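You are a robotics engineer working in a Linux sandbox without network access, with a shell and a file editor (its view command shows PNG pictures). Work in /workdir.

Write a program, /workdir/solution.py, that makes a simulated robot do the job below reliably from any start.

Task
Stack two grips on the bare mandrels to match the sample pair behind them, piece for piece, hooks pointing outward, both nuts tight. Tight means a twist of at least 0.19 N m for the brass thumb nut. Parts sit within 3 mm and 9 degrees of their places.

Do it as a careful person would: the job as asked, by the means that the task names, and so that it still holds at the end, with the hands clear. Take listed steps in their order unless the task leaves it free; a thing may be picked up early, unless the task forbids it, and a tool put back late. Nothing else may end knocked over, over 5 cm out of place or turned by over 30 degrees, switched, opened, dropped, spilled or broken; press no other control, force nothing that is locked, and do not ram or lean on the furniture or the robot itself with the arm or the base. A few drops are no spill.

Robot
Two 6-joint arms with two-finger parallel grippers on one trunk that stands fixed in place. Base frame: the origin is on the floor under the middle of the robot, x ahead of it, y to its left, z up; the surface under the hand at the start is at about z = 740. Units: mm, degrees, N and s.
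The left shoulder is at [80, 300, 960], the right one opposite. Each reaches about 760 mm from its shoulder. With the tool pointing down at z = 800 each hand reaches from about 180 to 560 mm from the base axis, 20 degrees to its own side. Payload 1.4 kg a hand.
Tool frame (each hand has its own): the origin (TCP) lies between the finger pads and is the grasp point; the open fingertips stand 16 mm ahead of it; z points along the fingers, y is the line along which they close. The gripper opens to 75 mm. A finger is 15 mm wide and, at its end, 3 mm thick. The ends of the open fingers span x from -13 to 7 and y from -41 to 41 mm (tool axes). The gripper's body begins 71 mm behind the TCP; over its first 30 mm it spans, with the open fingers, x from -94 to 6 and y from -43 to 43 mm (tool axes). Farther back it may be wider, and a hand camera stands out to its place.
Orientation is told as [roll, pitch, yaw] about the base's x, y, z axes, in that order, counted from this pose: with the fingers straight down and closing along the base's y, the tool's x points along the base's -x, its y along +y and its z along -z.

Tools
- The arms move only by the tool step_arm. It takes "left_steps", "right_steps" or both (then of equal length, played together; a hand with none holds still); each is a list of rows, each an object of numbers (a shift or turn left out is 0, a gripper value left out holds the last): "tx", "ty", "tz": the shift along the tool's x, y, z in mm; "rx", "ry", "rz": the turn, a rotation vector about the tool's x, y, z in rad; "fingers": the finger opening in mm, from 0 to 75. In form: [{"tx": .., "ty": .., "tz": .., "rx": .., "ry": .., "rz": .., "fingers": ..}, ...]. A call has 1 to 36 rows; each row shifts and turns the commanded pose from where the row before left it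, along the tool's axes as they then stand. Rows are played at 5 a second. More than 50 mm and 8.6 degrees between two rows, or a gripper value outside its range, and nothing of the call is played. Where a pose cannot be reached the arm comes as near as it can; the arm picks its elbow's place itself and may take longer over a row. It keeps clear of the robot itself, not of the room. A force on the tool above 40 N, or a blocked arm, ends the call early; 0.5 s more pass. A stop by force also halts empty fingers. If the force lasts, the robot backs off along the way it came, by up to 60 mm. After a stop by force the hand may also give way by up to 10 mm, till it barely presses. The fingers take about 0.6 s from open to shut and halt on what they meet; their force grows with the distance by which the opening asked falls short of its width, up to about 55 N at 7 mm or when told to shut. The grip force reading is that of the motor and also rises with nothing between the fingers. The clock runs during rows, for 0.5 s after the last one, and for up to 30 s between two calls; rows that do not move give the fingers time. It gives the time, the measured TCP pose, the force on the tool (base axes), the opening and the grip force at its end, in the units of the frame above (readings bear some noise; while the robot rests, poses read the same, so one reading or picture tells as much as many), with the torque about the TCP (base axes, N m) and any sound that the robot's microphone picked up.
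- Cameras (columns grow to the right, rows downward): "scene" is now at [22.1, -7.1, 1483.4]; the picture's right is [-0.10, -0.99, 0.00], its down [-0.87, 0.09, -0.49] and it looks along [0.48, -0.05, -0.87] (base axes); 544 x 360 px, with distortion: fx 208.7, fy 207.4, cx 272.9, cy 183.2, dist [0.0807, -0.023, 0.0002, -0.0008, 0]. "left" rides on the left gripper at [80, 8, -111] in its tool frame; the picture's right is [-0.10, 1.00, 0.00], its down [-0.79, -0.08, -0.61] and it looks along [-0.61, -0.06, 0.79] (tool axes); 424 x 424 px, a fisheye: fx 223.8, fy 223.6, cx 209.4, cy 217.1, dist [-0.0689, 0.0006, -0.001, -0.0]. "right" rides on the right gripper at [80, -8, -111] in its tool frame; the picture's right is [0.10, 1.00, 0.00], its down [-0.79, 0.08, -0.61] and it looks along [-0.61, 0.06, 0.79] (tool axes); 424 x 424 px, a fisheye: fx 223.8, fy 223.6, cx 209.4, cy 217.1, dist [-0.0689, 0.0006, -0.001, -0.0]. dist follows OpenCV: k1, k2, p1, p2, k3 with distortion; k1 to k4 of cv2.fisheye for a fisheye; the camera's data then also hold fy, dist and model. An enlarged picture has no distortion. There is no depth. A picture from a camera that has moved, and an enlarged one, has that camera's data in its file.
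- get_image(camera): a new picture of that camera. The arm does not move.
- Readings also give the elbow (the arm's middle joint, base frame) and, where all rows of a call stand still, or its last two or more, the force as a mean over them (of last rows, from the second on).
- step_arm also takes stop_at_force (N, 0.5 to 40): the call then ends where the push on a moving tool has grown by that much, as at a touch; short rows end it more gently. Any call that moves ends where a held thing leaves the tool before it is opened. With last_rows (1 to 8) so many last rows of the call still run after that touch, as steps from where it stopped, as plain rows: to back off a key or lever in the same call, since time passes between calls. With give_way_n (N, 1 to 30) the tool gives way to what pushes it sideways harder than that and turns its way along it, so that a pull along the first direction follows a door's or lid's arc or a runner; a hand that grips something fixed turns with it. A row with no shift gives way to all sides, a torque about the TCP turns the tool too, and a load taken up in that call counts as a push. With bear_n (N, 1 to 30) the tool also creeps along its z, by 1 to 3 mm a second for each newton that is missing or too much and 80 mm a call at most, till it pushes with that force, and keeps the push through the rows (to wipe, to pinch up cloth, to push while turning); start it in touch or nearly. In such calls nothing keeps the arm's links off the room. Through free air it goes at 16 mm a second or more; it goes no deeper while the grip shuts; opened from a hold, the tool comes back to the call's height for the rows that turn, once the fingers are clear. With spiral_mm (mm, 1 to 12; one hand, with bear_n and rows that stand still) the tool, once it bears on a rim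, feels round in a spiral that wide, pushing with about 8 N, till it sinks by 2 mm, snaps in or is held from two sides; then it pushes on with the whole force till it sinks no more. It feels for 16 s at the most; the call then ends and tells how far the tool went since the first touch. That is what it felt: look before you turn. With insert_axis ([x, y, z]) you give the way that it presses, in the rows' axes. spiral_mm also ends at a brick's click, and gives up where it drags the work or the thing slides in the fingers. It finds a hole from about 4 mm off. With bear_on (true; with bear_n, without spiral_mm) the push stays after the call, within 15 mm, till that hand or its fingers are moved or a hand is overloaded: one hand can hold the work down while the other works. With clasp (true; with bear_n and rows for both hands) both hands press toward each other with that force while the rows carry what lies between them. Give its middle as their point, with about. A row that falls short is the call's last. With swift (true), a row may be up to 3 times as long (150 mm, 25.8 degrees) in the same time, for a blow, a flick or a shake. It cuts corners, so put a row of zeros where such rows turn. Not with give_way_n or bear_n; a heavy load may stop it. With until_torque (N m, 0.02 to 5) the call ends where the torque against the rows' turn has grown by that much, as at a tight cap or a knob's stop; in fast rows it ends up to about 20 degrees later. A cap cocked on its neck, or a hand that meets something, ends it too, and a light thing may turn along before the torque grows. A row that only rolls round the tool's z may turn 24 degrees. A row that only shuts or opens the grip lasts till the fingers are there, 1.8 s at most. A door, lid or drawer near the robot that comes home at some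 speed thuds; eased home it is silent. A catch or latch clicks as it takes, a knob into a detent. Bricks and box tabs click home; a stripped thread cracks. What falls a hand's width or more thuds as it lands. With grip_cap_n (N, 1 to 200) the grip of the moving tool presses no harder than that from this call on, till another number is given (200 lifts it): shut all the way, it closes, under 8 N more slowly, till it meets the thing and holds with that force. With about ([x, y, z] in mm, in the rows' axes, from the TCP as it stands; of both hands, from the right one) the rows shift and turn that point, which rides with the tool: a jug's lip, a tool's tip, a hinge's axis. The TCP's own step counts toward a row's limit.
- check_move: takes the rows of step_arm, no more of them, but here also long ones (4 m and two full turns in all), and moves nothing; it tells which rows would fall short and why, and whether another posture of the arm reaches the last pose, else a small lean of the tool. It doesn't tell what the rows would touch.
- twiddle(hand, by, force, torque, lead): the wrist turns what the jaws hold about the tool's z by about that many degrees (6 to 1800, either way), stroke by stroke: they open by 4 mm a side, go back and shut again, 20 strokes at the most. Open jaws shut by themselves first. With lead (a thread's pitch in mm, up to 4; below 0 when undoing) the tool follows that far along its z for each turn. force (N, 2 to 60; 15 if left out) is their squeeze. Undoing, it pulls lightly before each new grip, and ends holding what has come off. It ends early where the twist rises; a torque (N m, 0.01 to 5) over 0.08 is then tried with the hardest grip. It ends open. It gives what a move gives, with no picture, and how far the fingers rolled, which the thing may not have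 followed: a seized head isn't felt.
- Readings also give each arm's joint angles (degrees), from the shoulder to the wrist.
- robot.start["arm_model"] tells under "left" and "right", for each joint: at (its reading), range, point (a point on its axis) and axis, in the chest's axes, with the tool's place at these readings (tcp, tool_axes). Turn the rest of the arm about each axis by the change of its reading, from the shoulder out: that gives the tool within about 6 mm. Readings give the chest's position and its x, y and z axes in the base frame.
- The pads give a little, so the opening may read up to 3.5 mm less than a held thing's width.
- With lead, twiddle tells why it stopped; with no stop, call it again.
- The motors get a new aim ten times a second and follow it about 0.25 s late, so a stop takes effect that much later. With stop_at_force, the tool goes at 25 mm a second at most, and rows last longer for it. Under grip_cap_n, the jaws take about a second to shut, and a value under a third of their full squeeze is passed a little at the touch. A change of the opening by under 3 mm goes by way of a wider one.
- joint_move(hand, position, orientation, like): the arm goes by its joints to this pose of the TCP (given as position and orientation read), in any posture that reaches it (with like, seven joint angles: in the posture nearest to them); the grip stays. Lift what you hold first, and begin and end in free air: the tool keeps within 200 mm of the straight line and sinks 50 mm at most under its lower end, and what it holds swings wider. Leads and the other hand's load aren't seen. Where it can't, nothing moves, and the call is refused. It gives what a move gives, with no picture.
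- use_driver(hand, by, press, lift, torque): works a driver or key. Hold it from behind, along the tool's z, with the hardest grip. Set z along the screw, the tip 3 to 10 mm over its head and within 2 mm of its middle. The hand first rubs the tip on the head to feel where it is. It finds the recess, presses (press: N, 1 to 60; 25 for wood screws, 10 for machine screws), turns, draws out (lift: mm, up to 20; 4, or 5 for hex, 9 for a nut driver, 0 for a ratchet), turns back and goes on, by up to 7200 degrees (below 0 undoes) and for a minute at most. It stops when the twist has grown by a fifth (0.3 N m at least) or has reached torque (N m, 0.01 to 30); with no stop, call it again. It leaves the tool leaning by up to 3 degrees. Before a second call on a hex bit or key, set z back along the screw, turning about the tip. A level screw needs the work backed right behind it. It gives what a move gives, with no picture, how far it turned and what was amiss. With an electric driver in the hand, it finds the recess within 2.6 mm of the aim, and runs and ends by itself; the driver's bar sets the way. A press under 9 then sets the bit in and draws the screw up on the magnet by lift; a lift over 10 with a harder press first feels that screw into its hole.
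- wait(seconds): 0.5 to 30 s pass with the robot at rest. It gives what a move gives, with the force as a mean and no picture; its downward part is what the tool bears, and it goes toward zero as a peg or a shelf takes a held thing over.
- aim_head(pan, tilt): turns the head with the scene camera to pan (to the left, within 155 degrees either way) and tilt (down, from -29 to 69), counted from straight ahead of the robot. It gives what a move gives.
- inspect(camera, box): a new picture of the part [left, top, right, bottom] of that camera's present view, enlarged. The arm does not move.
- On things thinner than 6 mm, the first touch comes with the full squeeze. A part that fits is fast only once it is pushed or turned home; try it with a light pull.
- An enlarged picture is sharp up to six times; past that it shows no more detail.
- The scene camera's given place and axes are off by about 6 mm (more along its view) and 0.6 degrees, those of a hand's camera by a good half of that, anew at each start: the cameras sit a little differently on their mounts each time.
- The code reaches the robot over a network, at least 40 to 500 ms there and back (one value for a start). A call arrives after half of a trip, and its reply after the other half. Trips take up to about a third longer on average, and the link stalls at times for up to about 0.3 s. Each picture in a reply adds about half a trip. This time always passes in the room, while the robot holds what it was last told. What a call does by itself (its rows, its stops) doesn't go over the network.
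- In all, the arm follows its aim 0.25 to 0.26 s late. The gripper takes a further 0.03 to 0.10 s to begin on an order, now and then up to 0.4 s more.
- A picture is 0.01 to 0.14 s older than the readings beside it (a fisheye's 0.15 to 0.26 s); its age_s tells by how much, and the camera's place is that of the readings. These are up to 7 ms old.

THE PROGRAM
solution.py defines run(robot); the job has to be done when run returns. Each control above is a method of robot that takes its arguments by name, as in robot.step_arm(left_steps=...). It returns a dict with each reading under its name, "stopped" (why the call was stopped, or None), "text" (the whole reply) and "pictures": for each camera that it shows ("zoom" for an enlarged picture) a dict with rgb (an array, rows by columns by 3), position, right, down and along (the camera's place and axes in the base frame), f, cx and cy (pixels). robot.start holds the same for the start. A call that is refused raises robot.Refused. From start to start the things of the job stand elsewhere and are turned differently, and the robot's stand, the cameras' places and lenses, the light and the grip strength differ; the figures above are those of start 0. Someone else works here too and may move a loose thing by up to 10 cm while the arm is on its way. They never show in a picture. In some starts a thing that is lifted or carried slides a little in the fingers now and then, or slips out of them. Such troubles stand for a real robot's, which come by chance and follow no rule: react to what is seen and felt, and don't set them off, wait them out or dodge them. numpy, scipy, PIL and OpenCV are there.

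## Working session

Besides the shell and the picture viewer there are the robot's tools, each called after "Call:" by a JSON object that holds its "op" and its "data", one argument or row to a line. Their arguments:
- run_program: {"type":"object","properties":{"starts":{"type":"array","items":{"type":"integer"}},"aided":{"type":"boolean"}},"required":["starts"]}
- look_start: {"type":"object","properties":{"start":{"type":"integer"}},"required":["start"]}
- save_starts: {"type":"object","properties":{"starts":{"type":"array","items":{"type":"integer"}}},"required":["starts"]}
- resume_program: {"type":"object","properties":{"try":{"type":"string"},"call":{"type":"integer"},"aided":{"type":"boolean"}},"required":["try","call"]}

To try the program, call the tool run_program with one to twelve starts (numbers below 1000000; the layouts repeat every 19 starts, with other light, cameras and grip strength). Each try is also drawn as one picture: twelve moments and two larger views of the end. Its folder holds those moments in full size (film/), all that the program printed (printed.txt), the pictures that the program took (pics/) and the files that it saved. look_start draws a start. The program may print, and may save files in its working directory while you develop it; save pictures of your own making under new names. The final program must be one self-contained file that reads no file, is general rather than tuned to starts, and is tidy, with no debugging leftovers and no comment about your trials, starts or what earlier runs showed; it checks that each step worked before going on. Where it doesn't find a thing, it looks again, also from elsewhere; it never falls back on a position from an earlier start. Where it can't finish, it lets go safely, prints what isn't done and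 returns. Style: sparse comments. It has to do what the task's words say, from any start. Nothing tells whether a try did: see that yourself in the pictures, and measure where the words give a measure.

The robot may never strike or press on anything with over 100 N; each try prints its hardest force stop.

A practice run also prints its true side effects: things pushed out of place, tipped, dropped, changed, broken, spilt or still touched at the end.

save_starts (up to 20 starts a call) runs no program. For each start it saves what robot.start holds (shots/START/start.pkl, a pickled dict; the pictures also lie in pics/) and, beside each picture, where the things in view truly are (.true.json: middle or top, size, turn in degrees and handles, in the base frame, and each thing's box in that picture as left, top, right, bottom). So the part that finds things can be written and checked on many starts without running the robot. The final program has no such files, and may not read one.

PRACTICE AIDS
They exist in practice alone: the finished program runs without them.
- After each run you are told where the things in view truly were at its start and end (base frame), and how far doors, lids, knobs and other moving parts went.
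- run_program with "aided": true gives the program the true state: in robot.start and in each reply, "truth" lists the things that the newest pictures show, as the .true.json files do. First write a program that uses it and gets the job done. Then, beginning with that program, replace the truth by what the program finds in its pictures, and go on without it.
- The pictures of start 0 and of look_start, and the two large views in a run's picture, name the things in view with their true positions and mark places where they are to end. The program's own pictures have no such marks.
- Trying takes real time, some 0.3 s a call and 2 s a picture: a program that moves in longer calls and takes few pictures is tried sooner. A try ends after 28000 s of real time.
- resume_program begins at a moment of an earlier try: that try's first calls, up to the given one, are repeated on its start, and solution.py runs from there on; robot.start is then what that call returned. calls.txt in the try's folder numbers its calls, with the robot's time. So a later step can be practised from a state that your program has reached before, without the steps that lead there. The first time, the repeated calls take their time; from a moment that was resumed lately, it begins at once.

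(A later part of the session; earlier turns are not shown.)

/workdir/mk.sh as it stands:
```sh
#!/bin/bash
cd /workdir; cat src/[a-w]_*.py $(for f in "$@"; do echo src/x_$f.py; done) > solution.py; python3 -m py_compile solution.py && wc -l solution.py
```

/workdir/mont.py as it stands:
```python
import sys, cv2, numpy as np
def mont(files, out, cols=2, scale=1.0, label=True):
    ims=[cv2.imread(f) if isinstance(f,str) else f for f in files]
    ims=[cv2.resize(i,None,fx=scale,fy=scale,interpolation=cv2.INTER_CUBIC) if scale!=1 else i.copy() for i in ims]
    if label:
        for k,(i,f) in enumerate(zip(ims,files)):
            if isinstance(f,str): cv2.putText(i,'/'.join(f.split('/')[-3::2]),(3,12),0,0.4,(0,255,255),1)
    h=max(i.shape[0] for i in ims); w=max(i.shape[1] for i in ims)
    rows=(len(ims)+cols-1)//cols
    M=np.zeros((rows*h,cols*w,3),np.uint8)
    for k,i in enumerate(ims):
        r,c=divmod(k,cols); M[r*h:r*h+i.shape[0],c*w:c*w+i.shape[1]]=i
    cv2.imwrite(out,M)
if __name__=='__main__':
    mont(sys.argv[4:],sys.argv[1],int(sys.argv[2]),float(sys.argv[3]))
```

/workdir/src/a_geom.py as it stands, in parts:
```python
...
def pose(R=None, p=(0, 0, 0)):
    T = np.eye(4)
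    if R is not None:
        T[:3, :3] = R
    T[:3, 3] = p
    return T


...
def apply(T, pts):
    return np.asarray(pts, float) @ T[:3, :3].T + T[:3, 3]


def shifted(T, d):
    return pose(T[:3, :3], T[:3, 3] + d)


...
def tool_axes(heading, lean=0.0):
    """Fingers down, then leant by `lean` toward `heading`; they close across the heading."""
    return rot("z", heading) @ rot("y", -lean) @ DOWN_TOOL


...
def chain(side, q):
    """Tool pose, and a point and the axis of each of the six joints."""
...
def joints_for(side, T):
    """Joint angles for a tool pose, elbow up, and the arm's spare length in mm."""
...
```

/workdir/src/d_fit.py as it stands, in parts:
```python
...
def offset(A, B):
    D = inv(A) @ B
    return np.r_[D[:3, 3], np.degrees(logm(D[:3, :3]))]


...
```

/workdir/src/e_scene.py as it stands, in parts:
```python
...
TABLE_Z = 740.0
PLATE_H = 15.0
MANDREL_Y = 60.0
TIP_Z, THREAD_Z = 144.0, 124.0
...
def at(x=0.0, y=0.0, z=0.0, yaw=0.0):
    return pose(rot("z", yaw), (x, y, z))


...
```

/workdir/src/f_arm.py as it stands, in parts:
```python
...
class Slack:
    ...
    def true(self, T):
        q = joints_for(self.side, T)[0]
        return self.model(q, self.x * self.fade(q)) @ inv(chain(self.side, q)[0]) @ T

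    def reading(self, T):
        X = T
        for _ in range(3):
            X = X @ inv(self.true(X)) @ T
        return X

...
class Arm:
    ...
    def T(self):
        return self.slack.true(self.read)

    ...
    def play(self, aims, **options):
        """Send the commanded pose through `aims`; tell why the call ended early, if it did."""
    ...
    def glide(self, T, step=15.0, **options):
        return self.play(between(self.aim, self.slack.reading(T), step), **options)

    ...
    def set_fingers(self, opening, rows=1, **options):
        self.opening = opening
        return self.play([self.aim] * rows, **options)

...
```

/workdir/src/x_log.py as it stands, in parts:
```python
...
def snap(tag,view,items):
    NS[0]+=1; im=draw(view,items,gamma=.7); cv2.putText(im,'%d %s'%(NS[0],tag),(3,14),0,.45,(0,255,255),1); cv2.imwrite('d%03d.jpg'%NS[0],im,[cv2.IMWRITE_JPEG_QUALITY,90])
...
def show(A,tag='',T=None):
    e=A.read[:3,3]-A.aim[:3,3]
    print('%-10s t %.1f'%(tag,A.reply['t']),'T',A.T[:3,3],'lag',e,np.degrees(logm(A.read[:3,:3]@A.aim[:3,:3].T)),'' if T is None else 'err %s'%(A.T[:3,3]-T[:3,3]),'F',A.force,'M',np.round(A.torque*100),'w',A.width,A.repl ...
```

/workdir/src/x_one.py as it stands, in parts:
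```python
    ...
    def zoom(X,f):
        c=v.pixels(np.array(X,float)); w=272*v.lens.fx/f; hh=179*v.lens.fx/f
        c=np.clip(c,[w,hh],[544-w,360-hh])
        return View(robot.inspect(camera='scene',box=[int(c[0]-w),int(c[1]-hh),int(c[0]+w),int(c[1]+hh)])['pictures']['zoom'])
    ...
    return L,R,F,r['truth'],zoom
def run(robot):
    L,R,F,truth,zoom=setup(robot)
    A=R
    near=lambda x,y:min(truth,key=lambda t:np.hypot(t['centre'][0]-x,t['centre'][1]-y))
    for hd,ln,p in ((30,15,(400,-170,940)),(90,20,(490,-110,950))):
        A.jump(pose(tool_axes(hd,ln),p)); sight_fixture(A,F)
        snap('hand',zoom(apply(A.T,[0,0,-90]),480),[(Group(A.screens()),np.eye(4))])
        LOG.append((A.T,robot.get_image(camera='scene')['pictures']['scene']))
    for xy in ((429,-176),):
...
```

```bash
cd /workdir && cut -c1-190 runs/011_start0/printed.txt | head -120; cd runs/011_start0; ls *.jpg | wc -l; python3 ../../mont.py ../../v/a.png 6 0.62 $(ls d*.jpg | head -30)
```

```text
fingers True [ 0.4 -1.7  0.7  0.  -0.1 -0. ]
fingers True [-3.1  2.3  2.7 -0.2  0.2 -0. ]
F [500.5  -7.2 755. ] 0.1243504323090446
fix score 0.51 off [-10.9  11.5   3.5   1.5  -0.2   1.2] spread [20.3 18.  19.4  1.9  2.6  2.2] sd [3.44, 3.6, 6.65, 2.34, 2.52, 1.63]
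fix score 0.52 off [ 4.9  4.7  2.6  1.3 -0.3  0. ] spread [4.2 3.7 6.2 0.9 0.8 1. ] sd [0.84, 2.75, 4.24, 1.17, 0.55, 0.49]
pre        t 21.7 T [ 427.3 -174.   796.5] lag [-0.   1.9  2.7] [ 0.3 -0.3  0.3]  F [-3.6 -2.4  1.2] M [-2. 11.  8.] w 49.9 0.0  
table score 0.54 off [-6.3  7.5 -3.6  0.1 -0.9  0. ]
down       t 23.8 T [ 433.2 -185.9  768.4] lag [0.3 0.7 2.3] [ 0.  -0.4 -0.2] err [ 0.3 -1.2 -0.4] F [-0.1  1.   1.3] M [-4.  8. -7.] w 49.9 0.1  
corr       t 24.6 T [ 432.9 -185.5  768.3] lag [ 0.4 -0.   1.8] [ 0.2 -0.2 -0.3] err [ 0.  -0.8 -0.4] F [-2.2  0.4  1. ] M [-2. -1. -2.] w 49.9 0.1  
corr       t 25.4 T [ 433.  -184.9  768.6] lag [ 0.5 -0.2  1.7] [ 0.3 -0.1 -0.3] err [ 0.1 -0.2 -0.1] F [-1.3 -1.2  0.4] M [-3. -4. -2.] w 49.9 0.1  
table score 0.53 off [ 0.1  0.  -0.5  0.1 -0.5 -0.3]
down       t 26.6 T [ 434.4 -184.5  760.6] lag [2.3 0.3 3.6] [ 0.1 -0.3 -0.2] err [1.8 0.5 1.9] F [-0.5  1.3  1.7] M [ 2.  6. -1.] w 49.9 0.0  
corr       t 27.5 T [ 434.5 -185.1  760.6] lag [4.2 0.3 5.4] [ 0.  -0.5 -0.1] err [ 1.8 -0.   1.9] F [ 1.1 -0.4  3.8] M [12.  4. -1.] w 49.6 0.1  
corr       t 28.3 T [ 434.3 -184.4  760.4] lag [5.9 0.9 7.1] [-0.1 -0.8  0.1] err [1.7 0.6 1.7] F [1.3 0.4 4.2] M [15.  3.  1.] w 49.6 0.1  
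corr       t 29.1 T [ 434.2 -184.7  760.4] lag [7.4 1.1 8.7] [-0.  -1.4  0.3] err [1.6 0.3 1.7] F [2.9 0.8 5.1] M [17.  4.  3.] w 49.6 0.0  
shut       t 31.1 T [ 434.2 -184.8  760.3] lag [7.4 1.  8.6] [ 0.1 -1.7  0. ] err [1.6 0.2 1.6] F [-1.1 -0.5  3.9] M [-1.  1.  2.] w 26.7 21.3  
lift       t 32.5 T [ 423.7 -187.8  781. ] lag [-1.6 -1.7 -4. ] [-0.3  0.1 -0.1]  F [ 0.7  0.6 -1. ] M [ 1. -5. -2.] w 26.7 21.6  
held score 0.61 off [-0.2  0.1  0.2 -0.  -0.7  0.1]
hov        t 39.8 T [498.8 -68.3 931.4] lag [ 0.1 -1.8 -0.8] [-0.2  0.3 -0.4] err [-1.5 -0.4 -3.7] F [4.6 1.8 0.8] M [-5.  5.  2.] w 26.7 21.3  
corr       t 40.6 T [499.8 -66.8 934.4] lag [-0.5 -0.7 -1.5] [-0.3  0.5 -0.4] err [-0.5  1.1 -0.7] F [-2.8 -0.9 -2.1] M [ 0. -2. -4.] w 26.7 20.9  
corr       t 41.4 T [500.5 -67.4 934.3] lag [-0.2 -0.2 -2.2] [-0.2  0.5 -0.1] err [ 0.3  0.5 -0.8] F [2.1 1.6 0.4] M [-4. -1. -1.] w 26.7 21.5  
held score 0.62 off [ 0.4  0.4 -0.4  0.   0.   0.5]
fix score 0.49 off [ 1.  -2.7  6.1  0.5 -0.6 -0.2] spread [1.8 2.  2.1 0.7 0.5 0.5] sd [0.46, 1.92, 2.65, 1.06, 0.22, 0.18]
part in mandrel frame [-2.4  1.3 12.6 -0.4 -0.6  1. ]
hov        t 43.0 T [499.  -67.  922.5] lag [-1.1  0.2 -3.2] [-0.3  0.2  0.3] err [-0.8  0.4 -1. ] F [6.3 3.7 0.6] M [-3.  3. -4.] w 26.7 21.3  
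corr       t 43.8 T [500.6 -66.6 928.8] lag [-0.4  1.   2.1] [-0.1 -0.5  0.4] err [0.7 0.8 5.3] F [-12.2  -3.6  -3.9] M [  8. -10.   5.] w 26.7 21.1  
corr       t 44.6 T [499.4 -67.8 922.6] lag [-0.9  0.6  1.2] [-0.  -0.2  0.3] err [-0.5 -0.4 -0.9] F [ 2.   1.1 -0.1] M [-5.  3.  4.] w 26.7 21.4  
corr       t 45.5 T [499.5 -67.7 922.6] lag [-1.3  0.3  0.3] [0.  0.1 0.2] err [-0.4 -0.3 -0.9] F [-1.6 -0.8 -0.7] M [ 2. -3. -3.] w 26.7 21.8  
held score 0.62 off [-0.2  0.   0.2  0.1 -0.  -0.2]
fix score 0.44 off [ 1.5 -2.7  3.3 -0.7 -0.1  0.3] spread [0.7 1.3 1.4 0.5 0.2 0.2] sd [0.43, 2.02, 3.1, 1.7, 0.25, 0.28]
part in mandrel frame [-1.1 -1.5  2.5 -0.2 -0.1 -0.3]
corr       t 46.8 T [500.2 -64.8 923.8] lag [-1.   3.   1.8] [ 0.  -0.2  0.1] err [0.3 2.8 1.6] F [9.2 4.4 2.8] M [-1. 13. -5.] w 26.7 21.2  
corr       t 47.6 T [499.4 -69.5 917.4] lag [-1.5  1.2 -3.1] [-0.2  0.3 -0.3] err [-0.5 -1.9 -4.9] F [5.3 2.7 0.7] M [-8. 10. -4.] w 26.7 21.7  
corr       t 48.4 T [501.  -67.8 926.5] lag [-0.4  0.9  1.1] [-0.1 -0.1 -0.1] err [ 1.1 -0.2  4.2] F [9.7 4.2 3.5] M [ 4. 12. -1.] w 26.7 20.8  
corr       t 49.2 T [500.  -68.3 920.5] lag [-0.2  0.3 -0.6] [-0.1  0.2 -0.1] err [ 0.1 -0.7 -1.7] F [-5.2 -3.  -1.9] M [ 2. -6. -2.] w 26.7 21.2  
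in 3       t 50.2 T [499.5 -68.8 917.9] lag [-0.7 -0.2 -0.2] [-0.2  0.4 -0.1] err [-0.3 -1.2 -1.3] F [ 1.4  0.5 -0.2] M [-5.  4. -4.] w 26.7 21.4  
in 6       t 51.2 T [499.7 -68.6 914. ] lag [-0.6  0.1 -1.1] [-0.2  0.4 -0. ] err [-0.2 -1.  -2.2] F [12.2  4.8  2.2] M [-6. 10. -1.] w 26.7 21.2  
in 9       t 52.2 T [499.7 -69.  909.1] lag [-0.6 -0.3 -3.1] [-0.3  0.6 -0.1] err [-0.2 -1.4 -4.2] F [-2.  -0.5  0.4] M [-5.  6. -4.] w 26.7 21.3  
in 12      t 53.3 T [499.1 -68.8 906.4] lag [-1.2 -0.  -2.8] [-0.2  0.5 -0.1] err [-0.8 -1.2 -3.9] F [2.8 2.  0.6] M [-4.  2. -1.] w 26.7 21.5  
in 16      t 54.3 T [499.2 -68.4 904. ] lag [-1.1  0.4 -1.2] [-0.2  0.5  0. ] err [-0.7 -0.8 -2.3] F [ 1.5 -0.1  0.3] M [0. 1. 4.] w 26.7 21.6  
in 20      t 55.3 T [499.5 -68.7 899.2] lag [-0.9  0.2 -2. ] [-0.2  0.5 -0.1] err [-0.4 -1.1 -3.1] F [2.7 1.5 1.1] M [-2.  0. -2.] w 26.7 21.5  
in 24      t 56.3 T [499.9 -67.8 896.6] lag [-0.5  1.1 -0.6] [ 0.1  0.3 -0.1] err [-0.  -0.2 -1.7] F [2.5 2.  1.3] M [-6.  5. -3.] w 26.7 21.7  
in 28      t 57.3 T [500.1 -67.2 894. ] lag [-0.3  1.7  0.8] [0.3 0.1 0. ] err [ 0.2  0.4 -0.3] F [-5.2 -1.4 -0.6] M [ 1. -5.  4.] w 26.7 21.3  
in 34      t 58.5 T [499.8 -66.6 889.5] lag [-0.6  2.4  2.4] [0.6 0.1 0.1] err [-0.1  1.   1.3] F [3.5 1.8 1.2] M [-2.  4. -4.] w 26.7 21.3  
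in 44      t 60.0 T [499.7 -66.4 879. ] lag [-0.8  2.7  1.9] [0.6 0.2 0.1] err [-0.2  1.2  0.8] F [-1.7 -1.1 -0.9] M [0. 1. 0.] w 26.7 21.3  
in 54      t 61.4 T [499.5 -66.1 870.7] lag [-1.   3.1  3.6] [0.6 0.1 0.2] err [-0.4  1.5  2.5] F [1.  0.5 0.8] M [5. 5. 0.] w 26.7 21.8  
in 64      t 62.8 T [499.7 -66.3 861.7] lag [-0.8  3.   4.6] [0.7 0.1 0.1] err [-0.2  1.3  3.5] F [0.2 0.6 0.9] M [ 1.  4. -2.] w 26.7 21.5  
held score 0.50 off [-0.  -0.2 -0.  -0.2 -0.1  0.3]
open       t 64.2 T [499.  -66.5 860.6] lag [-1.6  2.8  3.4] [0.7 0.1 0.1]  F [-0.7  0.1  1.1] M [ 9.  2. -1.] w 44.9 0.0  
orce: 0.0
right_joint angles: [25.8, 50.1, 0.0, 59.7, 59.8, 67.4, -62.7]
right_elbow: [261.7, -203.4, 1130.5]
right joints allow a turn about the tool's z of: [190.0, -50.0]
chest position: [-0.1, 0.1, 960.0]
chest axes: [[1.0, 0.0, 0.0], [0.0, 1.0, 0.0], [0.0, 0.0, 1.0]]
head pan, tilt: [0.0, 58.1]
pre        t 72.8 T [ 436.5 -338.2  797.5] lag [0.2 1.7 3.2] [ 0.2 -0.4  0.4]  F [-1.5  0.   2.1] M [ 2. 14.  5.] w 49.8 0.0  
table score 0.35 off [ -1.3 -10.3   1.3  -0.3   0.2   0.3]
down       t 74.8 T [ 437.  -348.1  768. ] lag [-2.8  2.9  1.9] [ 0.   0.2 -0.1] err [-3.   1.1 -1.3] F [-1.4  0.6  0.4] M [ 0.  5. -4.] w 49.8 0.1  
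corr       t 75.7 T [ 442.6 -349.8  769. ] lag [-0.3  2.3  1.6] [-0.2 -0.2 -0.2] err [ 2.6 -0.5 -0.3] F [-0.7 -0.3 -1.3] M [ 3. -3.  2.] w 49.8 0.1  
corr       t 76.5 T [ 441.  -350.3  768.8] lag [0.7 1.3 1.1] [-0.2 -0.3 -0.3] err [ 0.9 -1.  -0.5] F [ 0.2  0.3 -0.2] M [-1. -4. -5.] w 49.8 0.1  
corr       t 77.3 T [ 438.5 -349.7  768.1] lag [-0.9  0.9 -0.1] [-0.3  0.1 -0.1] err [-1.6 -0.5 -1.2] F [-1.3  0.5  0.2] M [ 0. -4. -2.] w 49.8 0.0  
table score 0.33 off [-1.3 -0.4  0.3 -0.2  0.  -0. ]
down       t 78.5 T [ 440.4 -349.6  762.2] lag [0.5 1.4 2.9] [-0.1 -0.2  0. ] err [1.4 0.6 3. ] F [-1.6  0.4  0.1] M [-1.  0. -2.] w 49.8 0.1  
corr       t 79.4 T [ 439.3 -349.7  760.6] lag [0.8 1.9 4.3] [ 0.2 -0.3  0.1] err [0.3 0.5 1.4] F [-1.7  0.1  2.6] M [-9. -3. -3.] w 49.7 0.1  
corr       t 80.2 T [ 439.3 -349.9  760.6] lag [1.1 2.2 5.7] [ 0.4 -0.4  0.2] err [0.3 0.3 1.4] F [-1.4  0.9  3.4] M [-10.   1.  -5.] w 49.7 0.1  
corr       t 81.0 T [ 439.4 -349.9  760.5] lag [1.5 2.5 7. ] [ 0.4 -0.4  0.1] err [0.4 0.3 1.3] F [-1.3  0.6  2.7] M [-8. -3. -2.] w 49.7 0.1  
shut       t 83.2 T [ 440.4 -352.6  760.3] lag [ 2.5 -0.2  6.7] [-0.2 -0.8 -0.1] err [ 1.4 -2.4  1.1] F [-0.1  0.7  3.4] M [-12.   5.  -3.] w 23.7 21.4  
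lift       t 84.6 T [ 431.8 -349.1  783.9] lag [-4.8  1.  -3.6] [-0.4  0.6 -0.1]  F [ 0.2 -0.7 -1.4] M [-3. -1.  0.] w 23.7 21.2  
held score 0.38 off [-0.8 -2.4  0.2 -0.6 -0.4 -0. ]
hov        t 90.4 T [499.1 -67.7 929.3] lag [-3.   0.6 -4.6] [-0.3  1.1  0. ] err [-1.4 -0.4 -5.9] F [4.3 3.  0.8] M [-4.  6.  0.] w 23.7 20.8  
corr       t 91.3 T [501.8 -68.4 935.5] lag [-1.6 -0.5 -4.2] [-0.3  1.  -0.2] err [ 1.4 -1.1  0.4] F [11.5  7.2  3. ] M [-9. 11. -2.] w 23.7 20.9  
corr       t 92.1 T [499.6 -66.7 936. ] lag [-2.5  0.1 -3.3] [-0.3  0.6 -0.1] err [-0.9  0.6  0.9] F [10.6  5.7  2.3] M [-3. 11. -3.] w 23.7 20.9  
corr       t 93.0 T [500.7 -67.3 935.3] lag [-2.3  0.1 -3.1] [-0.1  0.3 -0.1] err [ 0.2 -0.   0.2] F [2.5 1.3 0.6] M [-4.  2.  0.] w 23.7 21.1  
held score 0.36 off [-0.2  0.3 -0.4 -0.2  0.9  0. ]
fix score 0.47 off [-0.6  0.7  0.2  0.  -0.3 -0.6] spread [2.6 2.8 1.7 0.6 0.6 0.3] sd [0.92, 0.91, 2.31, 0.49, 0.74, 0.78]
part in mandrel frame [ 0.9  0.4 15.9 -0.1  0.6  0.1]
hov        t 94.8 T [500.6 -66.9 921.3] lag [-2.   0.7 -5.3] [-0.2  1.   0. ] err [ 0.4  0.6 -2.2] F [3.9 2.3 1.9] M [-5. 10.  4.] w 23.7 21.1  
corr       t 95.6 T [501.3 -69.4 924.2] lag [-0.9 -1.2 -4.6] [-0.3  0.9 -0. ] err [ 1.1 -1.9  0.7] F [10.6  6.1  2.9] M [-8.  6. -9.] w 23.7 21.1  
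corr       t 96.4 T [499.5 -67.2 923. ] lag [-1.6 -0.9 -5.1] [-0.5  0.8  0.1] err [-0.7  0.3 -0.5] F [ 2.2  2.7 -0.8] M [-1.  7.  1.] w 23.7 20.9  
corr       t 97.2 T [500.  -66.9 924.4] lag [-1.8 -0.2 -4.3] [-0.6  0.7  0.3] err [-0.2  0.7  0.9] F [-0.1 -0.7 -0.5] M [3. 3. 1.] w 23.7 20.9  
held score 0.38 off [ 0.3  0.2  0.4  0.1 -0.  -0. ]
fix score 0.47 off [-0.1  1.   0.7 -0.1 -0.5 -0.4] spread [0.8 0.9 1.3 0.4 0.4 0.3] sd [0.91, 0.85, 2.2, 0.48, 0.72, 0.77]
part in mandrel frame [ 0.5  0.2  4.9  0.  -0.1  0.2]
corr       t 98.6 T [500.7 -67.8 924.2] lag [-1.  -0.5 -2.1] [-0.5  0.5  0.1] err [ 0.8 -0.2  2.1] F [4.4 2.6 0.8] M [-2.  6.  3.] w 23.7 21.3  
corr       t 99.4 T [499.2 -68.7 920.5] lag [-1.8 -1.5 -3.7] [-0.4  0.6 -0.1] err [-0.8 -1.1 -1.6] F [11.2  6.2  1.9] M [-6.  7. -7.] w 23.7 21.2  
corr       t 100.2 T [501.6 -66.9 925.7] lag [-0.  -0.9 -0.1] [-0.1  0.1 -0.4] err [1.7 0.7 3.6] F [ 3.3  1.8 -0.4] M [ 0. -4.  1.] w 23.7 21.2  
corr       t 101.1 T [499.6 -68.2 920.1] lag [-0.3 -1.5 -2. ] [ 0.   0.2 -0.3] err [-0.3 -0.6 -2. ] F [8.1 6.1 1.7] M [-4.  6. -3.] w 23.7 21.6  
in 2       t 102.1 T [498.9 -67.8 918.4] lag [-1.  -1.1 -1.7] [-0.1  0.4 -0.2] err [-1.  -0.2 -1.7] F [3.2 1.4 1.1] M [-2.  4. -4.] w 23.7 21.2  
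in 4       t 103.1 T [498.9 -67.8 918.2] lag [-1.  -1.1  0.1] [-0.1  0.4 -0.1] err [-1.  -0.2  0.1] F [3.7 2.1 1.2] M [ 0.  2. -5.] w 23.7 21.0  
in 6       t 104.1 T [498.9 -67.8 918. ] lag [-1.  -1.1  1.9] [ 0.   0.2 -0.2] err [-1.  -0.2  1.9] F [ 1.3 -0.4  1.5] M [-4.  2. -2.] w 23.7 21.3  
in 8       t 105.1 T [498.7 -67.4 918. ] lag [-1.2 -0.7  3.9] [ 0.1 -0.  -0.1] err [-1.2  0.2  3.9] F [2.  0.4 2.4] M [-6.  2.  0.] w 23.7 21.0  
in 10      t 106.1 T [498.8 -67.5 917.9] lag [-1.1 -0.8  5.8] [ 0.1 -0.  -0.1] err [-1.1  0.1  5.8] F [2.  0.  2.6] M [-2.  3. -3.] w 23.7 21.3  
t: 106.1
left_position: [4.5, 615.2, 978.7]
left_orientation: [0.0, -9.9, 99.7]
left_wrist_force: [-0.1, -0.4, 0.6]
left_wrist_torque: [0.0, 0.03, -0.01]
left_grip_width: 74.8
left_gripper_force: 0.1
left_joint angles: [-100.0, 10.9, 0.0, 91.9, 67.2, 90.0, -0.3]
left_elbow: [48.0, 368.6, 1218.4]
right_position: [493.0, -60.7, 917.1]
right_orientation: [1.2, -17.6, -19.1]
right_wrist_force: [2.0, 0.0, 2.6]
right_wrist_torque: [-0.02, 0.03, -0.03]
right_grip_width: 23.7
right_gripper_force: 21.3
right_joint angles: [29.4, 49.2, 0.0, 48.1, 70.0, 102.3, 46.9]
right_elbow: [249.8, -192.7, 1132.8]
right joints allow a turn about the tool's z of: [70.0, -170.0]
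chest position: [-0.1, 0.1, 960.0]
chest axes: [[1.0, 0.0, 0.0001], [0.0, 1.0, 0.0], [-0.0001, 0.0, 1.0]]
head pan, tilt: [0.0, 58.1]
held score 0.38 off [-0.1  0.  -0.4 -0.   0.1  0.1]
open       t 107.5 T [498.2 -67.2 914. ] lag [-1.8 -0.4  1.9] [ 0.   0.2 -0.1]  F [ 0.  -0.3  0.9] M [-3.  1.  1.] w 39.5 0.0  
free score 0.07 off [ 0.1 -0.3  0.2  0.2 -0.1  0. ]
26
```

View /workdir/v/a.png

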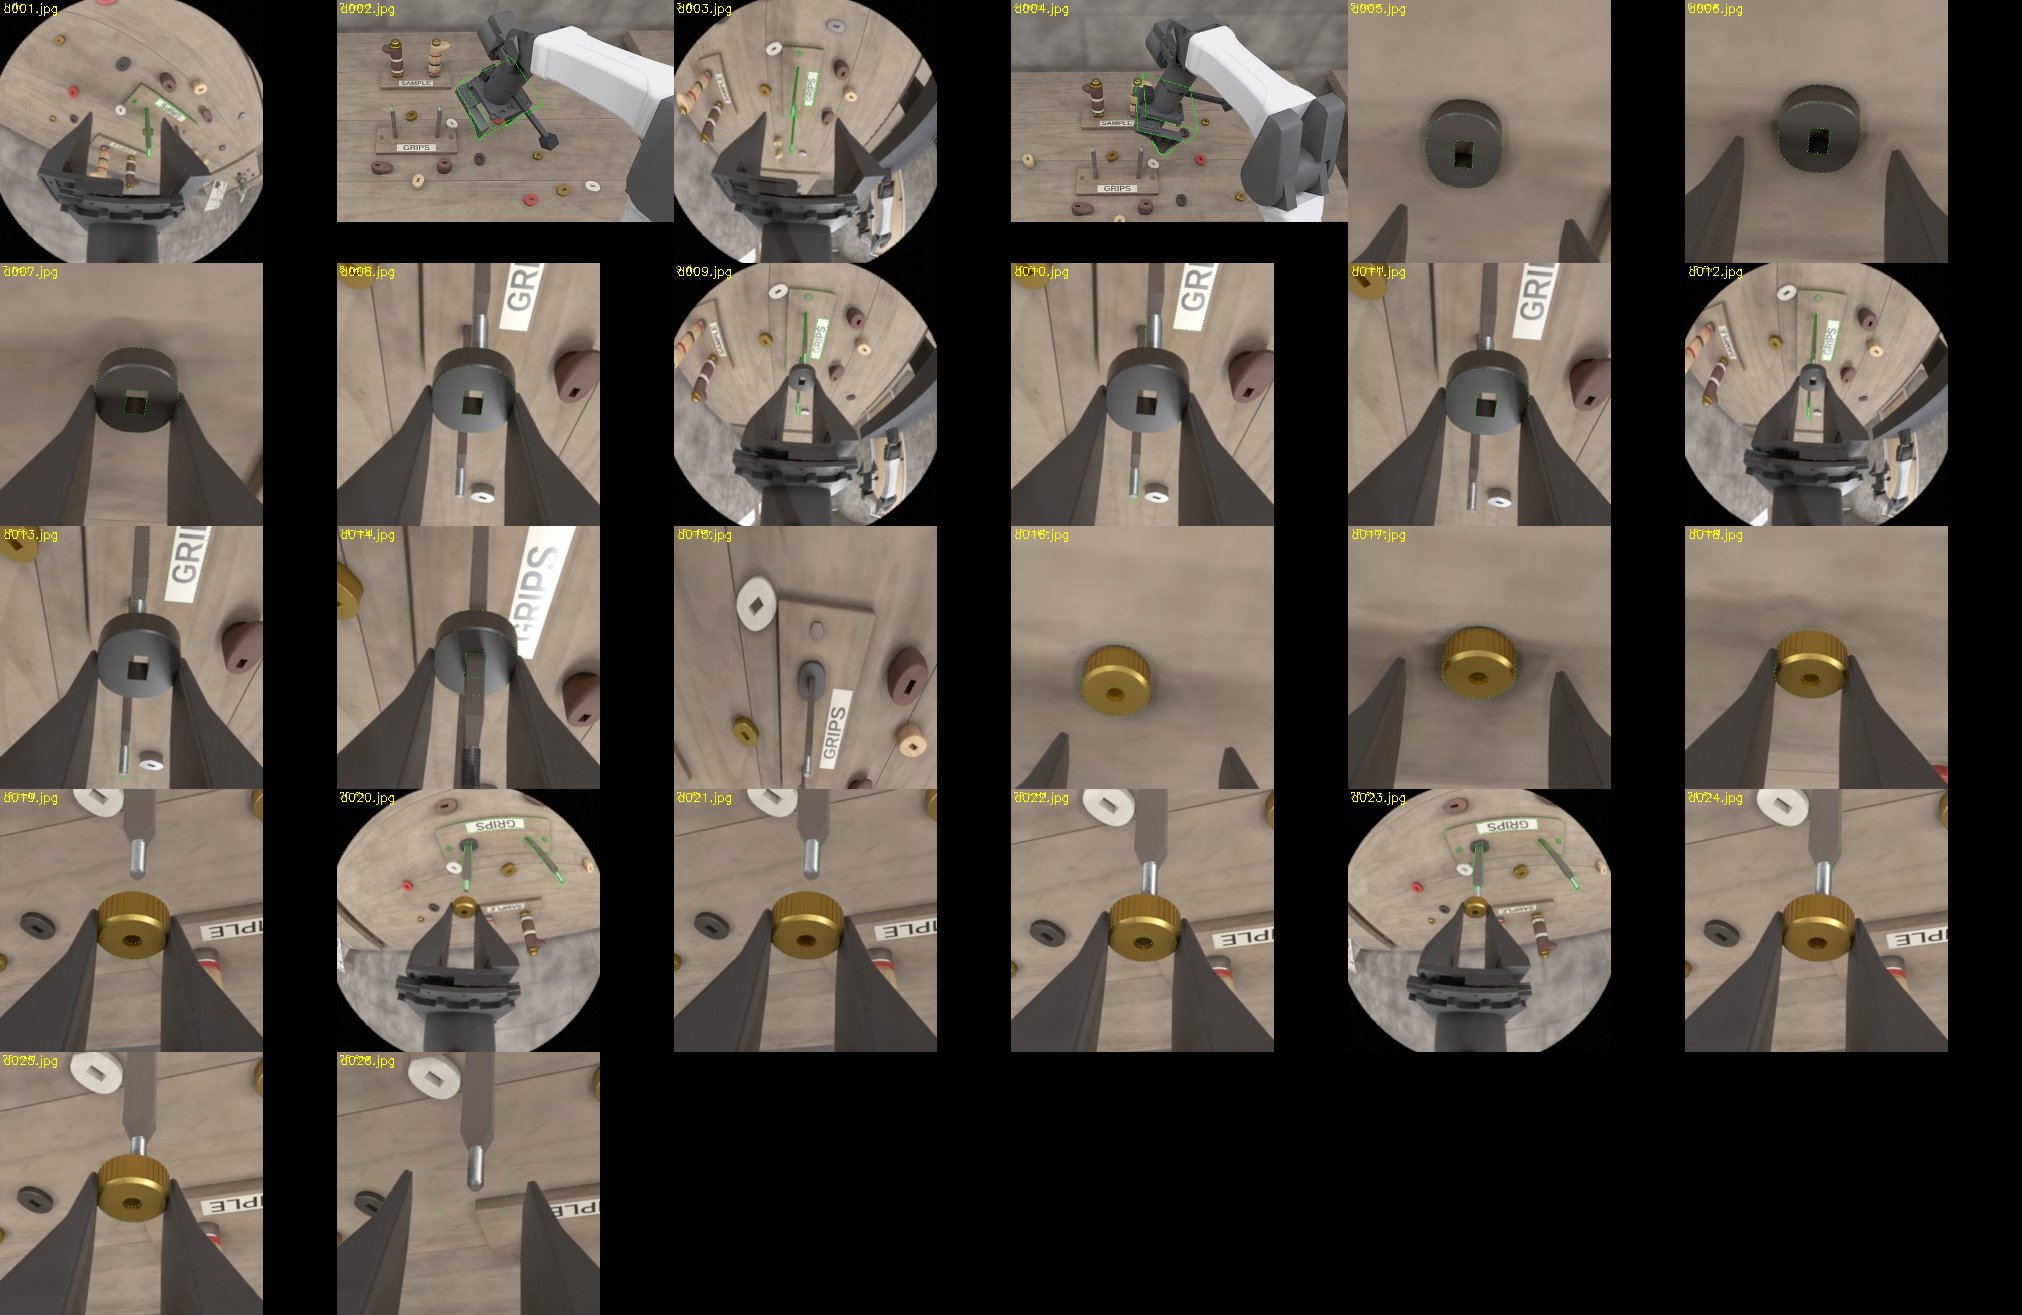

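```bash
cd /workdir/runs/011_start0; python3 - <<'E'
import cv2,sys
sys.path.insert(0,'/workdir')
from mont import mont
ims=[cv2.resize(cv2.imread('d%03d.jpg'%k)[60:330,90:340],None,fx=2.2,fy=2.2,interpolation=cv2.INTER_CUBIC) for k in (7,18,21,25,26,10)]
mont(ims,'/workdir/v/a.png',3,1)
E
tail -12 calls.txt | cut -c1-150
```

```text
94 98.6 s step_arm
95 99.4 s step_arm
96 100.2 s step_arm
97 101.1 s step_arm
98 102.1 s step_arm
99 103.1 s step_arm
100 104.1 s step_arm
101 105.1 s step_arm
102 106.1 s step_arm
103 106.2 s inspect
104 107.5 s step_arm
105 107.6 s inspect
```

View /workdir/v/a.png

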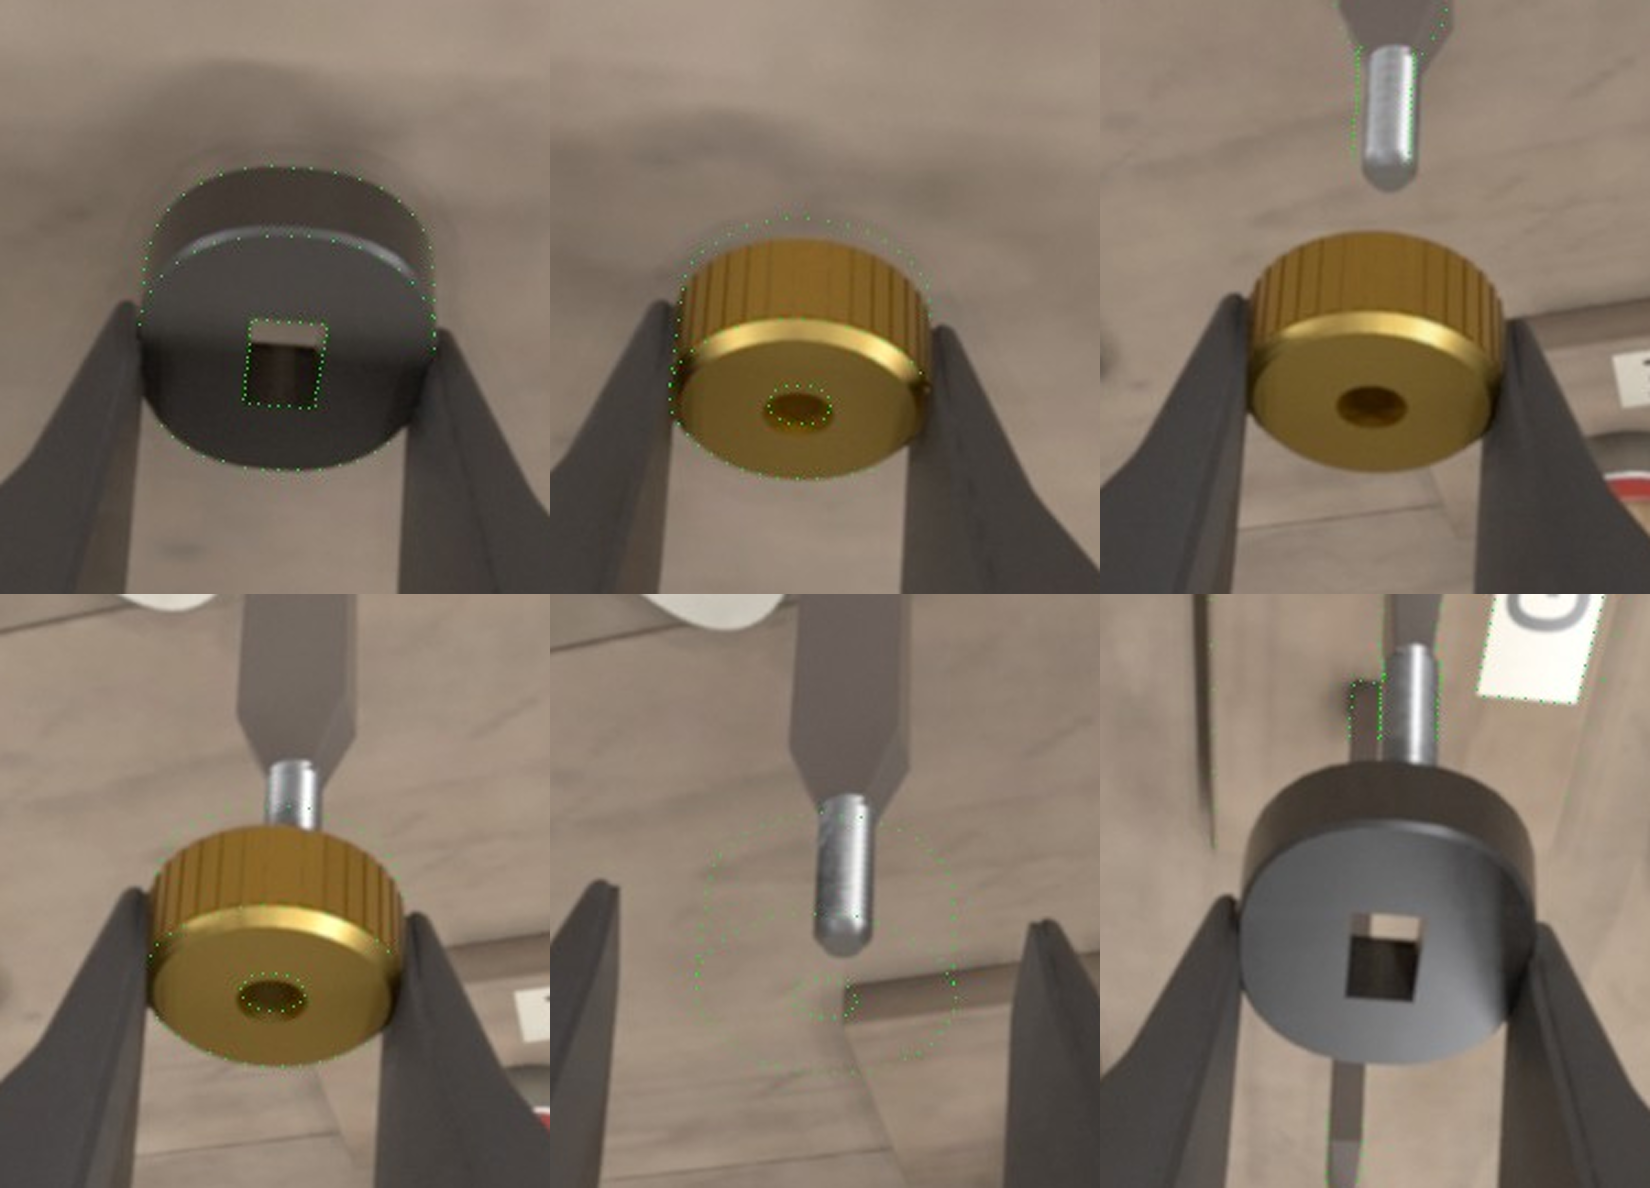

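```bash
cd /workdir && sed -i 's/^PLATE_H = 15.0/PLATE_H = 16.0/' src/e_scene.py && python3 - <<'E'
s=open('src/x_one.py').read()
open('src/x_lib.py','w').write(s[:s.index('def run(robot)')].replace("755,yaw","756,yaw"))
E
cat > src/x_two.py <<'E'
def resume(robot,side,fn):
    LOG,F,x,P,q,fix,H,aim=pickle.load(open(fn,'rb'))
    st=robot.start; 
    if side not in st.get('pictures',{}):
        st=dict(robot.wait(seconds=.5)); st['pictures']=robot.get_image(camera=side)['pictures']; robot.start=st
    A=Arm(robot,side); A.slack.x,A.slack.P,A.slack.q,A.mount_fix,A.aim=x,P,q,fix,aim
    return A,F,H
def turn(A,c,deg,dz=0,step=6,**kw):
    n=int(math.ceil(abs(deg)/step)); T0=A.slack.true(A.aim)
    path=[pose(None,c+[0,0,dz*k/n])@at(yaw=deg*k/n)@pose(None,-c)@T0 for k in range(1,n+1)]
    return A.play([A.slack.reading(T) for T in path],**kw)
def run(robot):
    A,F,H=resume(robot,'right','/workdir/runs/011_start0/state.pkl')
    A.aim=shifted(A.aim,[0,0,-10]); A.opening=0
    c=apply(F,[0,-60,TIP_Z])
    def rep(tag):
        show(A,tag); print('      nut',offset(pose(None,c),A.T@H),'Mz',A.torque)
    A.play([shifted(A.aim,[0,0,-4]),shifted(A.aim,[0,0,-8])]); rep('press')
    for k in range(4): turn(A,c,25); rep('ccw')
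    snap('ccw',A.zoom(c,35),[])
    for k in range(4): turn(A,c,-25); rep('cw')
    snap('cw',A.zoom(c,35),[])
    print(A.reply['text'][-150:])
    A.play([shifted(A.aim,[0,0,7]),shifted(A.aim,[0,0,14])]); rep('ease')
    A.play([shifted(A.aim,[0,0,4]),shifted(A.aim,[0,0,8])]); rep('pull')
    A.play([shifted(A.aim,[0,0,-4]),shifted(A.aim,[0,0,-8])]); rep('back')
    A.set_fingers(34,2); rep('open')
    snap('open',A.zoom(c,35),[])
    A.set_fingers(50,2); A.glide(shifted(A.T,[0,0,25])); A.glide(pose(tool_axes(90,20),c+[0,0,35]))
    q0=joints_for('right',A.aim)[0]; data=[]
    def goq(qs,tag):
        A.play([chain('right',q)[0] for q in qs]); qm=joints_for('right',A.read)[0]; data.append((tag,qs[-1],qm,np.delete(A.reply['right_joint angles'],2)))
    sg=np.array([1,-1,1,1,1,1.])
    for a in list(np.arange(.15,1.6,.15))+list(np.arange(1.35,-.8,-.15)): goq([q0+a*sg],'ramp')
    for k in range(3):
        goq([q0+a*sg for a in (1,2,2,1.5,1,.6,.3,.1,0)],'from+')
    for k in range(3):
        goq([q0-a*sg for a in (1,2,2,1.5,1,.6,.3,.1,0)],'from-')
    for k in range(3):
        goq([q0+a*sg for a in (1.5,-1.3,1.1,-.95,.8,-.7,.6,-.5,.4,-.3,0)],'dither')
    for k in range(3):
        goq([q0+a*sg for a in np.repeat((1.2,-.9,.7,-.55,.42,-.3,0),2)],'dither2')
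    pickle.dump((q0,data),open('joints.pkl','wb'))
E
./mk.sh log lib two
```

```text
876 solution.py
```

Call:
{"op": "resume_program", "data": {
  "try": "011_start0",
  "call": 102,
  "aided": true
}}

```text
start 0: the program ran to its end; ended at 187 s after 58 calls; force stops 0; side effects: none; picture: runs/012_start0/film.png
truly, at the start (base frame, mm): brass ferrule middle [578.0, 14.0, 748.0], turned 123.0 degrees; black horn ring middle [673.0, -214.0, 744.0], turned -156.0 degrees; white bone ring middle [550.0, -107.0, 744.0], turned 37.0 degrees; dark grip block middle [399.0, -75.0, 760.0], turned 84.0 degrees; white bone ring middle [345.0, -464.0, 744.0], turned 78.0 degrees; black horn ring middle [292.0, 237.0, 744.0], turned -147.0 degrees; dark hooked pommel middle [396.0, 93.0, 756.0], turned -99.0 degrees; brass end ring middle [334.0, -386.0, 744.0], turned -64.0 degrees; steel ferrule middle [450.0, 367.0, 748.0], turned -29.0 degrees; red resin ring middle [566.0, -250.0, 744.0], turned 12.0 degrees; pale grip block middle [557.0, 262.0, 754.0], turned -148.0 degrees; black horn ring middle [429.0, -176.0, 744.0], turned 177.0 degrees; pale grip block middle [355.0, -4.0, 754.0], turned 156.0 degrees; red resin ring middle [308.0, -294.0, 744.0], turned 115.0 degrees; pale hooked pommel middle [560.0, 380.0, 756.0], turned 64.0 degrees; brass thumb nut middle [438.0, -340.0, 746.0], turned 30.0 degrees
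truly, at the end (base frame, mm): brass ferrule middle [578.0, 14.0, 748.0], turned 123.0 degrees; black horn ring middle [673.0, -214.0, 744.0], turned -156.0 degrees; white bone ring middle [550.0, -107.0, 744.0], turned 37.0 degrees; dark grip block middle [399.0, -75.0, 760.0], turned 84.0 degrees; white bone ring middle [345.0, -464.0, 744.0], turned 78.0 degrees; black horn ring middle [292.0, 237.0, 744.0], turned -147.0 degrees; dark hooked pommel middle [396.0, 93.0, 756.0], turned -99.0 degrees; brass end ring middle [334.0, -386.0, 744.0], turned -64.0 degrees; steel ferrule middle [450.0, 367.0, 748.0], turned -29.0 degrees; red resin ring middle [566.0, -250.0, 744.0], turned 12.0 degrees; pale grip block middle [557.0, 262.0, 754.0], turned -148.0 degrees; black horn ring middle [495.0, -60.0, 760.0], turned -90.0 degrees; pale grip block middle [355.0, -4.0, 754.0], turned 156.0 degrees; red resin ring middle [308.0, -294.0, 744.0], turned 115.0 degrees; pale hooked pommel middle [560.0, 380.0, 756.0], turned 64.0 degrees; brass thumb nut middle [495.0, -60.0, 896.0], turned 10.0 degrees
3.5 -67.  908.9] lag [3.6 0.2 4.6] [ 0.1 -1.3 -1.8]  F [-4.4 -1.2 -0.1] M [-12.   6. -30.] w 23.9 21.6  
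      nut [  3.9   1.  -10.2   0.2  -1.4   3.7] Mz [-0.1  0.1 -0.3]
ccw        t 111.2 T [507.3 -62.9 909.4] lag [7.4 4.6 5.2] [ 0.7 -2.4 -0.7]  F [3.  2.7 0.7] M [-11.   3.  -7.] w 22.5 21.6  
      nut [ 7.7  5.4 -9.7  0.1 -2.5 29.9] Mz [-0.1  0.  -0.1]
ccw        t 112.8 T [511.9 -52.7 911.5] lag [0. 0. 0.] [0. 0. 0.]  F [5.4 2.9 2. ] M [ 2. -1. 13.] w 0.0 42.2 stopped in row 5 (right hand): the held thing left the tool; the commanded pose is now the measured one 
      nut [12.6 16.3 -7.4  0.8 -5.  49.5] Mz [ 0.  -0.   0.1]
ccw        t 114.5 T [502.9 -51.8 913.3] lag [-1.8 -2.5  1.7] [-0.2  0.5 -0.2]  F [-10.7  -4.2  -3.2] M [ 0. -8. -4.] w 0.0 42.2  
      nut [ 2.5 17.5 -5.7  2.1 -4.3 74.2] Mz [ 0.  -0.1 -0. ]
cw         t 116.2 T [509.9 -52.8 910.7] lag [-2.1 -0.1 -0.7] [0.9 1.3 0.4]  F [3.4 1.  1.1] M [ 2. 10.  3.] w 0.0 42.4  
      nut [10.1 16.5 -8.2  2.2 -4.2 49.8] Mz [0.  0.1 0. ]
cw         t 118.0 T [514.9 -59.8 912. ] lag [-2.1 -1.   0.5] [0.3 0.6 0.3]  F [-8.3 -4.6 -2. ] M [ 5. -7.  8.] w 0.0 42.3  
      nut [16.   8.6 -7.   0.2 -4.4 24.8] Mz [ 0.1 -0.1  0.1]
cw         t 119.7 T [517.1 -70.1 912.8] lag [-1.9 -3.5  1.3] [ 0.1  0.8 -0. ]  F [-6.5 -3.6  0.7] M [6. 1. 1.] w 0.0 41.9  
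      nut [18.4 -2.7 -6.2 -1.2 -3.9 -0.5] Mz [0.1 0.  0. ]
cw         t 121.3 T [516.  -77.6 913.7] lag [-1.6 -3.3  2.1] [-0.2  0.4 -0.3]  F [7.9 4.4 1.9] M [ 5.  6. 11.] w 0.0 41.8  
      nut [ 17.3 -11.3  -5.3  -2.6  -4.  -25.8] Mz [0.1 0.1 0.1]
's z of: [60.0, -170.0]
chest position: [-0.1, 0.1, 960.0]
chest axes: [[1.0, 0.0, 0.0], [0.0, 1.0, 0.0], [0.0, 0.0, 1.0]]
head pan, tilt: [0.0, 58.0]
ease       t 122.4 T [515.4 -78.3 927.4] lag [-2.2 -4.2  1.8] [-0.1  0.4 -0.3]  F [-2.6 -2.  -0.5] M [ 5. -3. -2.] w 0.0 41.8  
      nut [ 16.7 -12.    8.4  -2.5  -4.  -25.8] Mz [ 0.1 -0.  -0. ]
pull       t 123.4 T [516.4 -78.  935.3] lag [-1.2 -4.   1.8] [-0.   0.5 -0.3]  F [-5.1 -2.5 -1.7] M [ 0. -2.  1.] w 0.0 43.0  
      nut [ 17.6 -11.6  16.3  -2.5  -3.9 -25.8] Mz [ 0. -0.  0.]
back       t 124.4 T [514.2 -78.9 921.1] lag [-3.4 -4.7 -4.4] [-0.7  1.5 -0.3]  F [3.9 2.7 0.8] M [-5.  2. -1.] w 0.0 42.5  
      nut [ 15.1 -12.8   2.1  -3.3  -3.  -25.7] Mz [-0.1  0.  -0. ]
open       t 125.6 T [515.  -78.6 922.4] lag [-2.6 -4.4 -3.1] [-0.5  1.2 -0.3]  F [-0.6 -0.8 -1.3] M [ 0. -3.  0.] w 34.1 0.1  
      nut [ 16.  -12.4   3.4  -3.1  -3.3 -25.7] Mz [ 0. -0.  0.]
```

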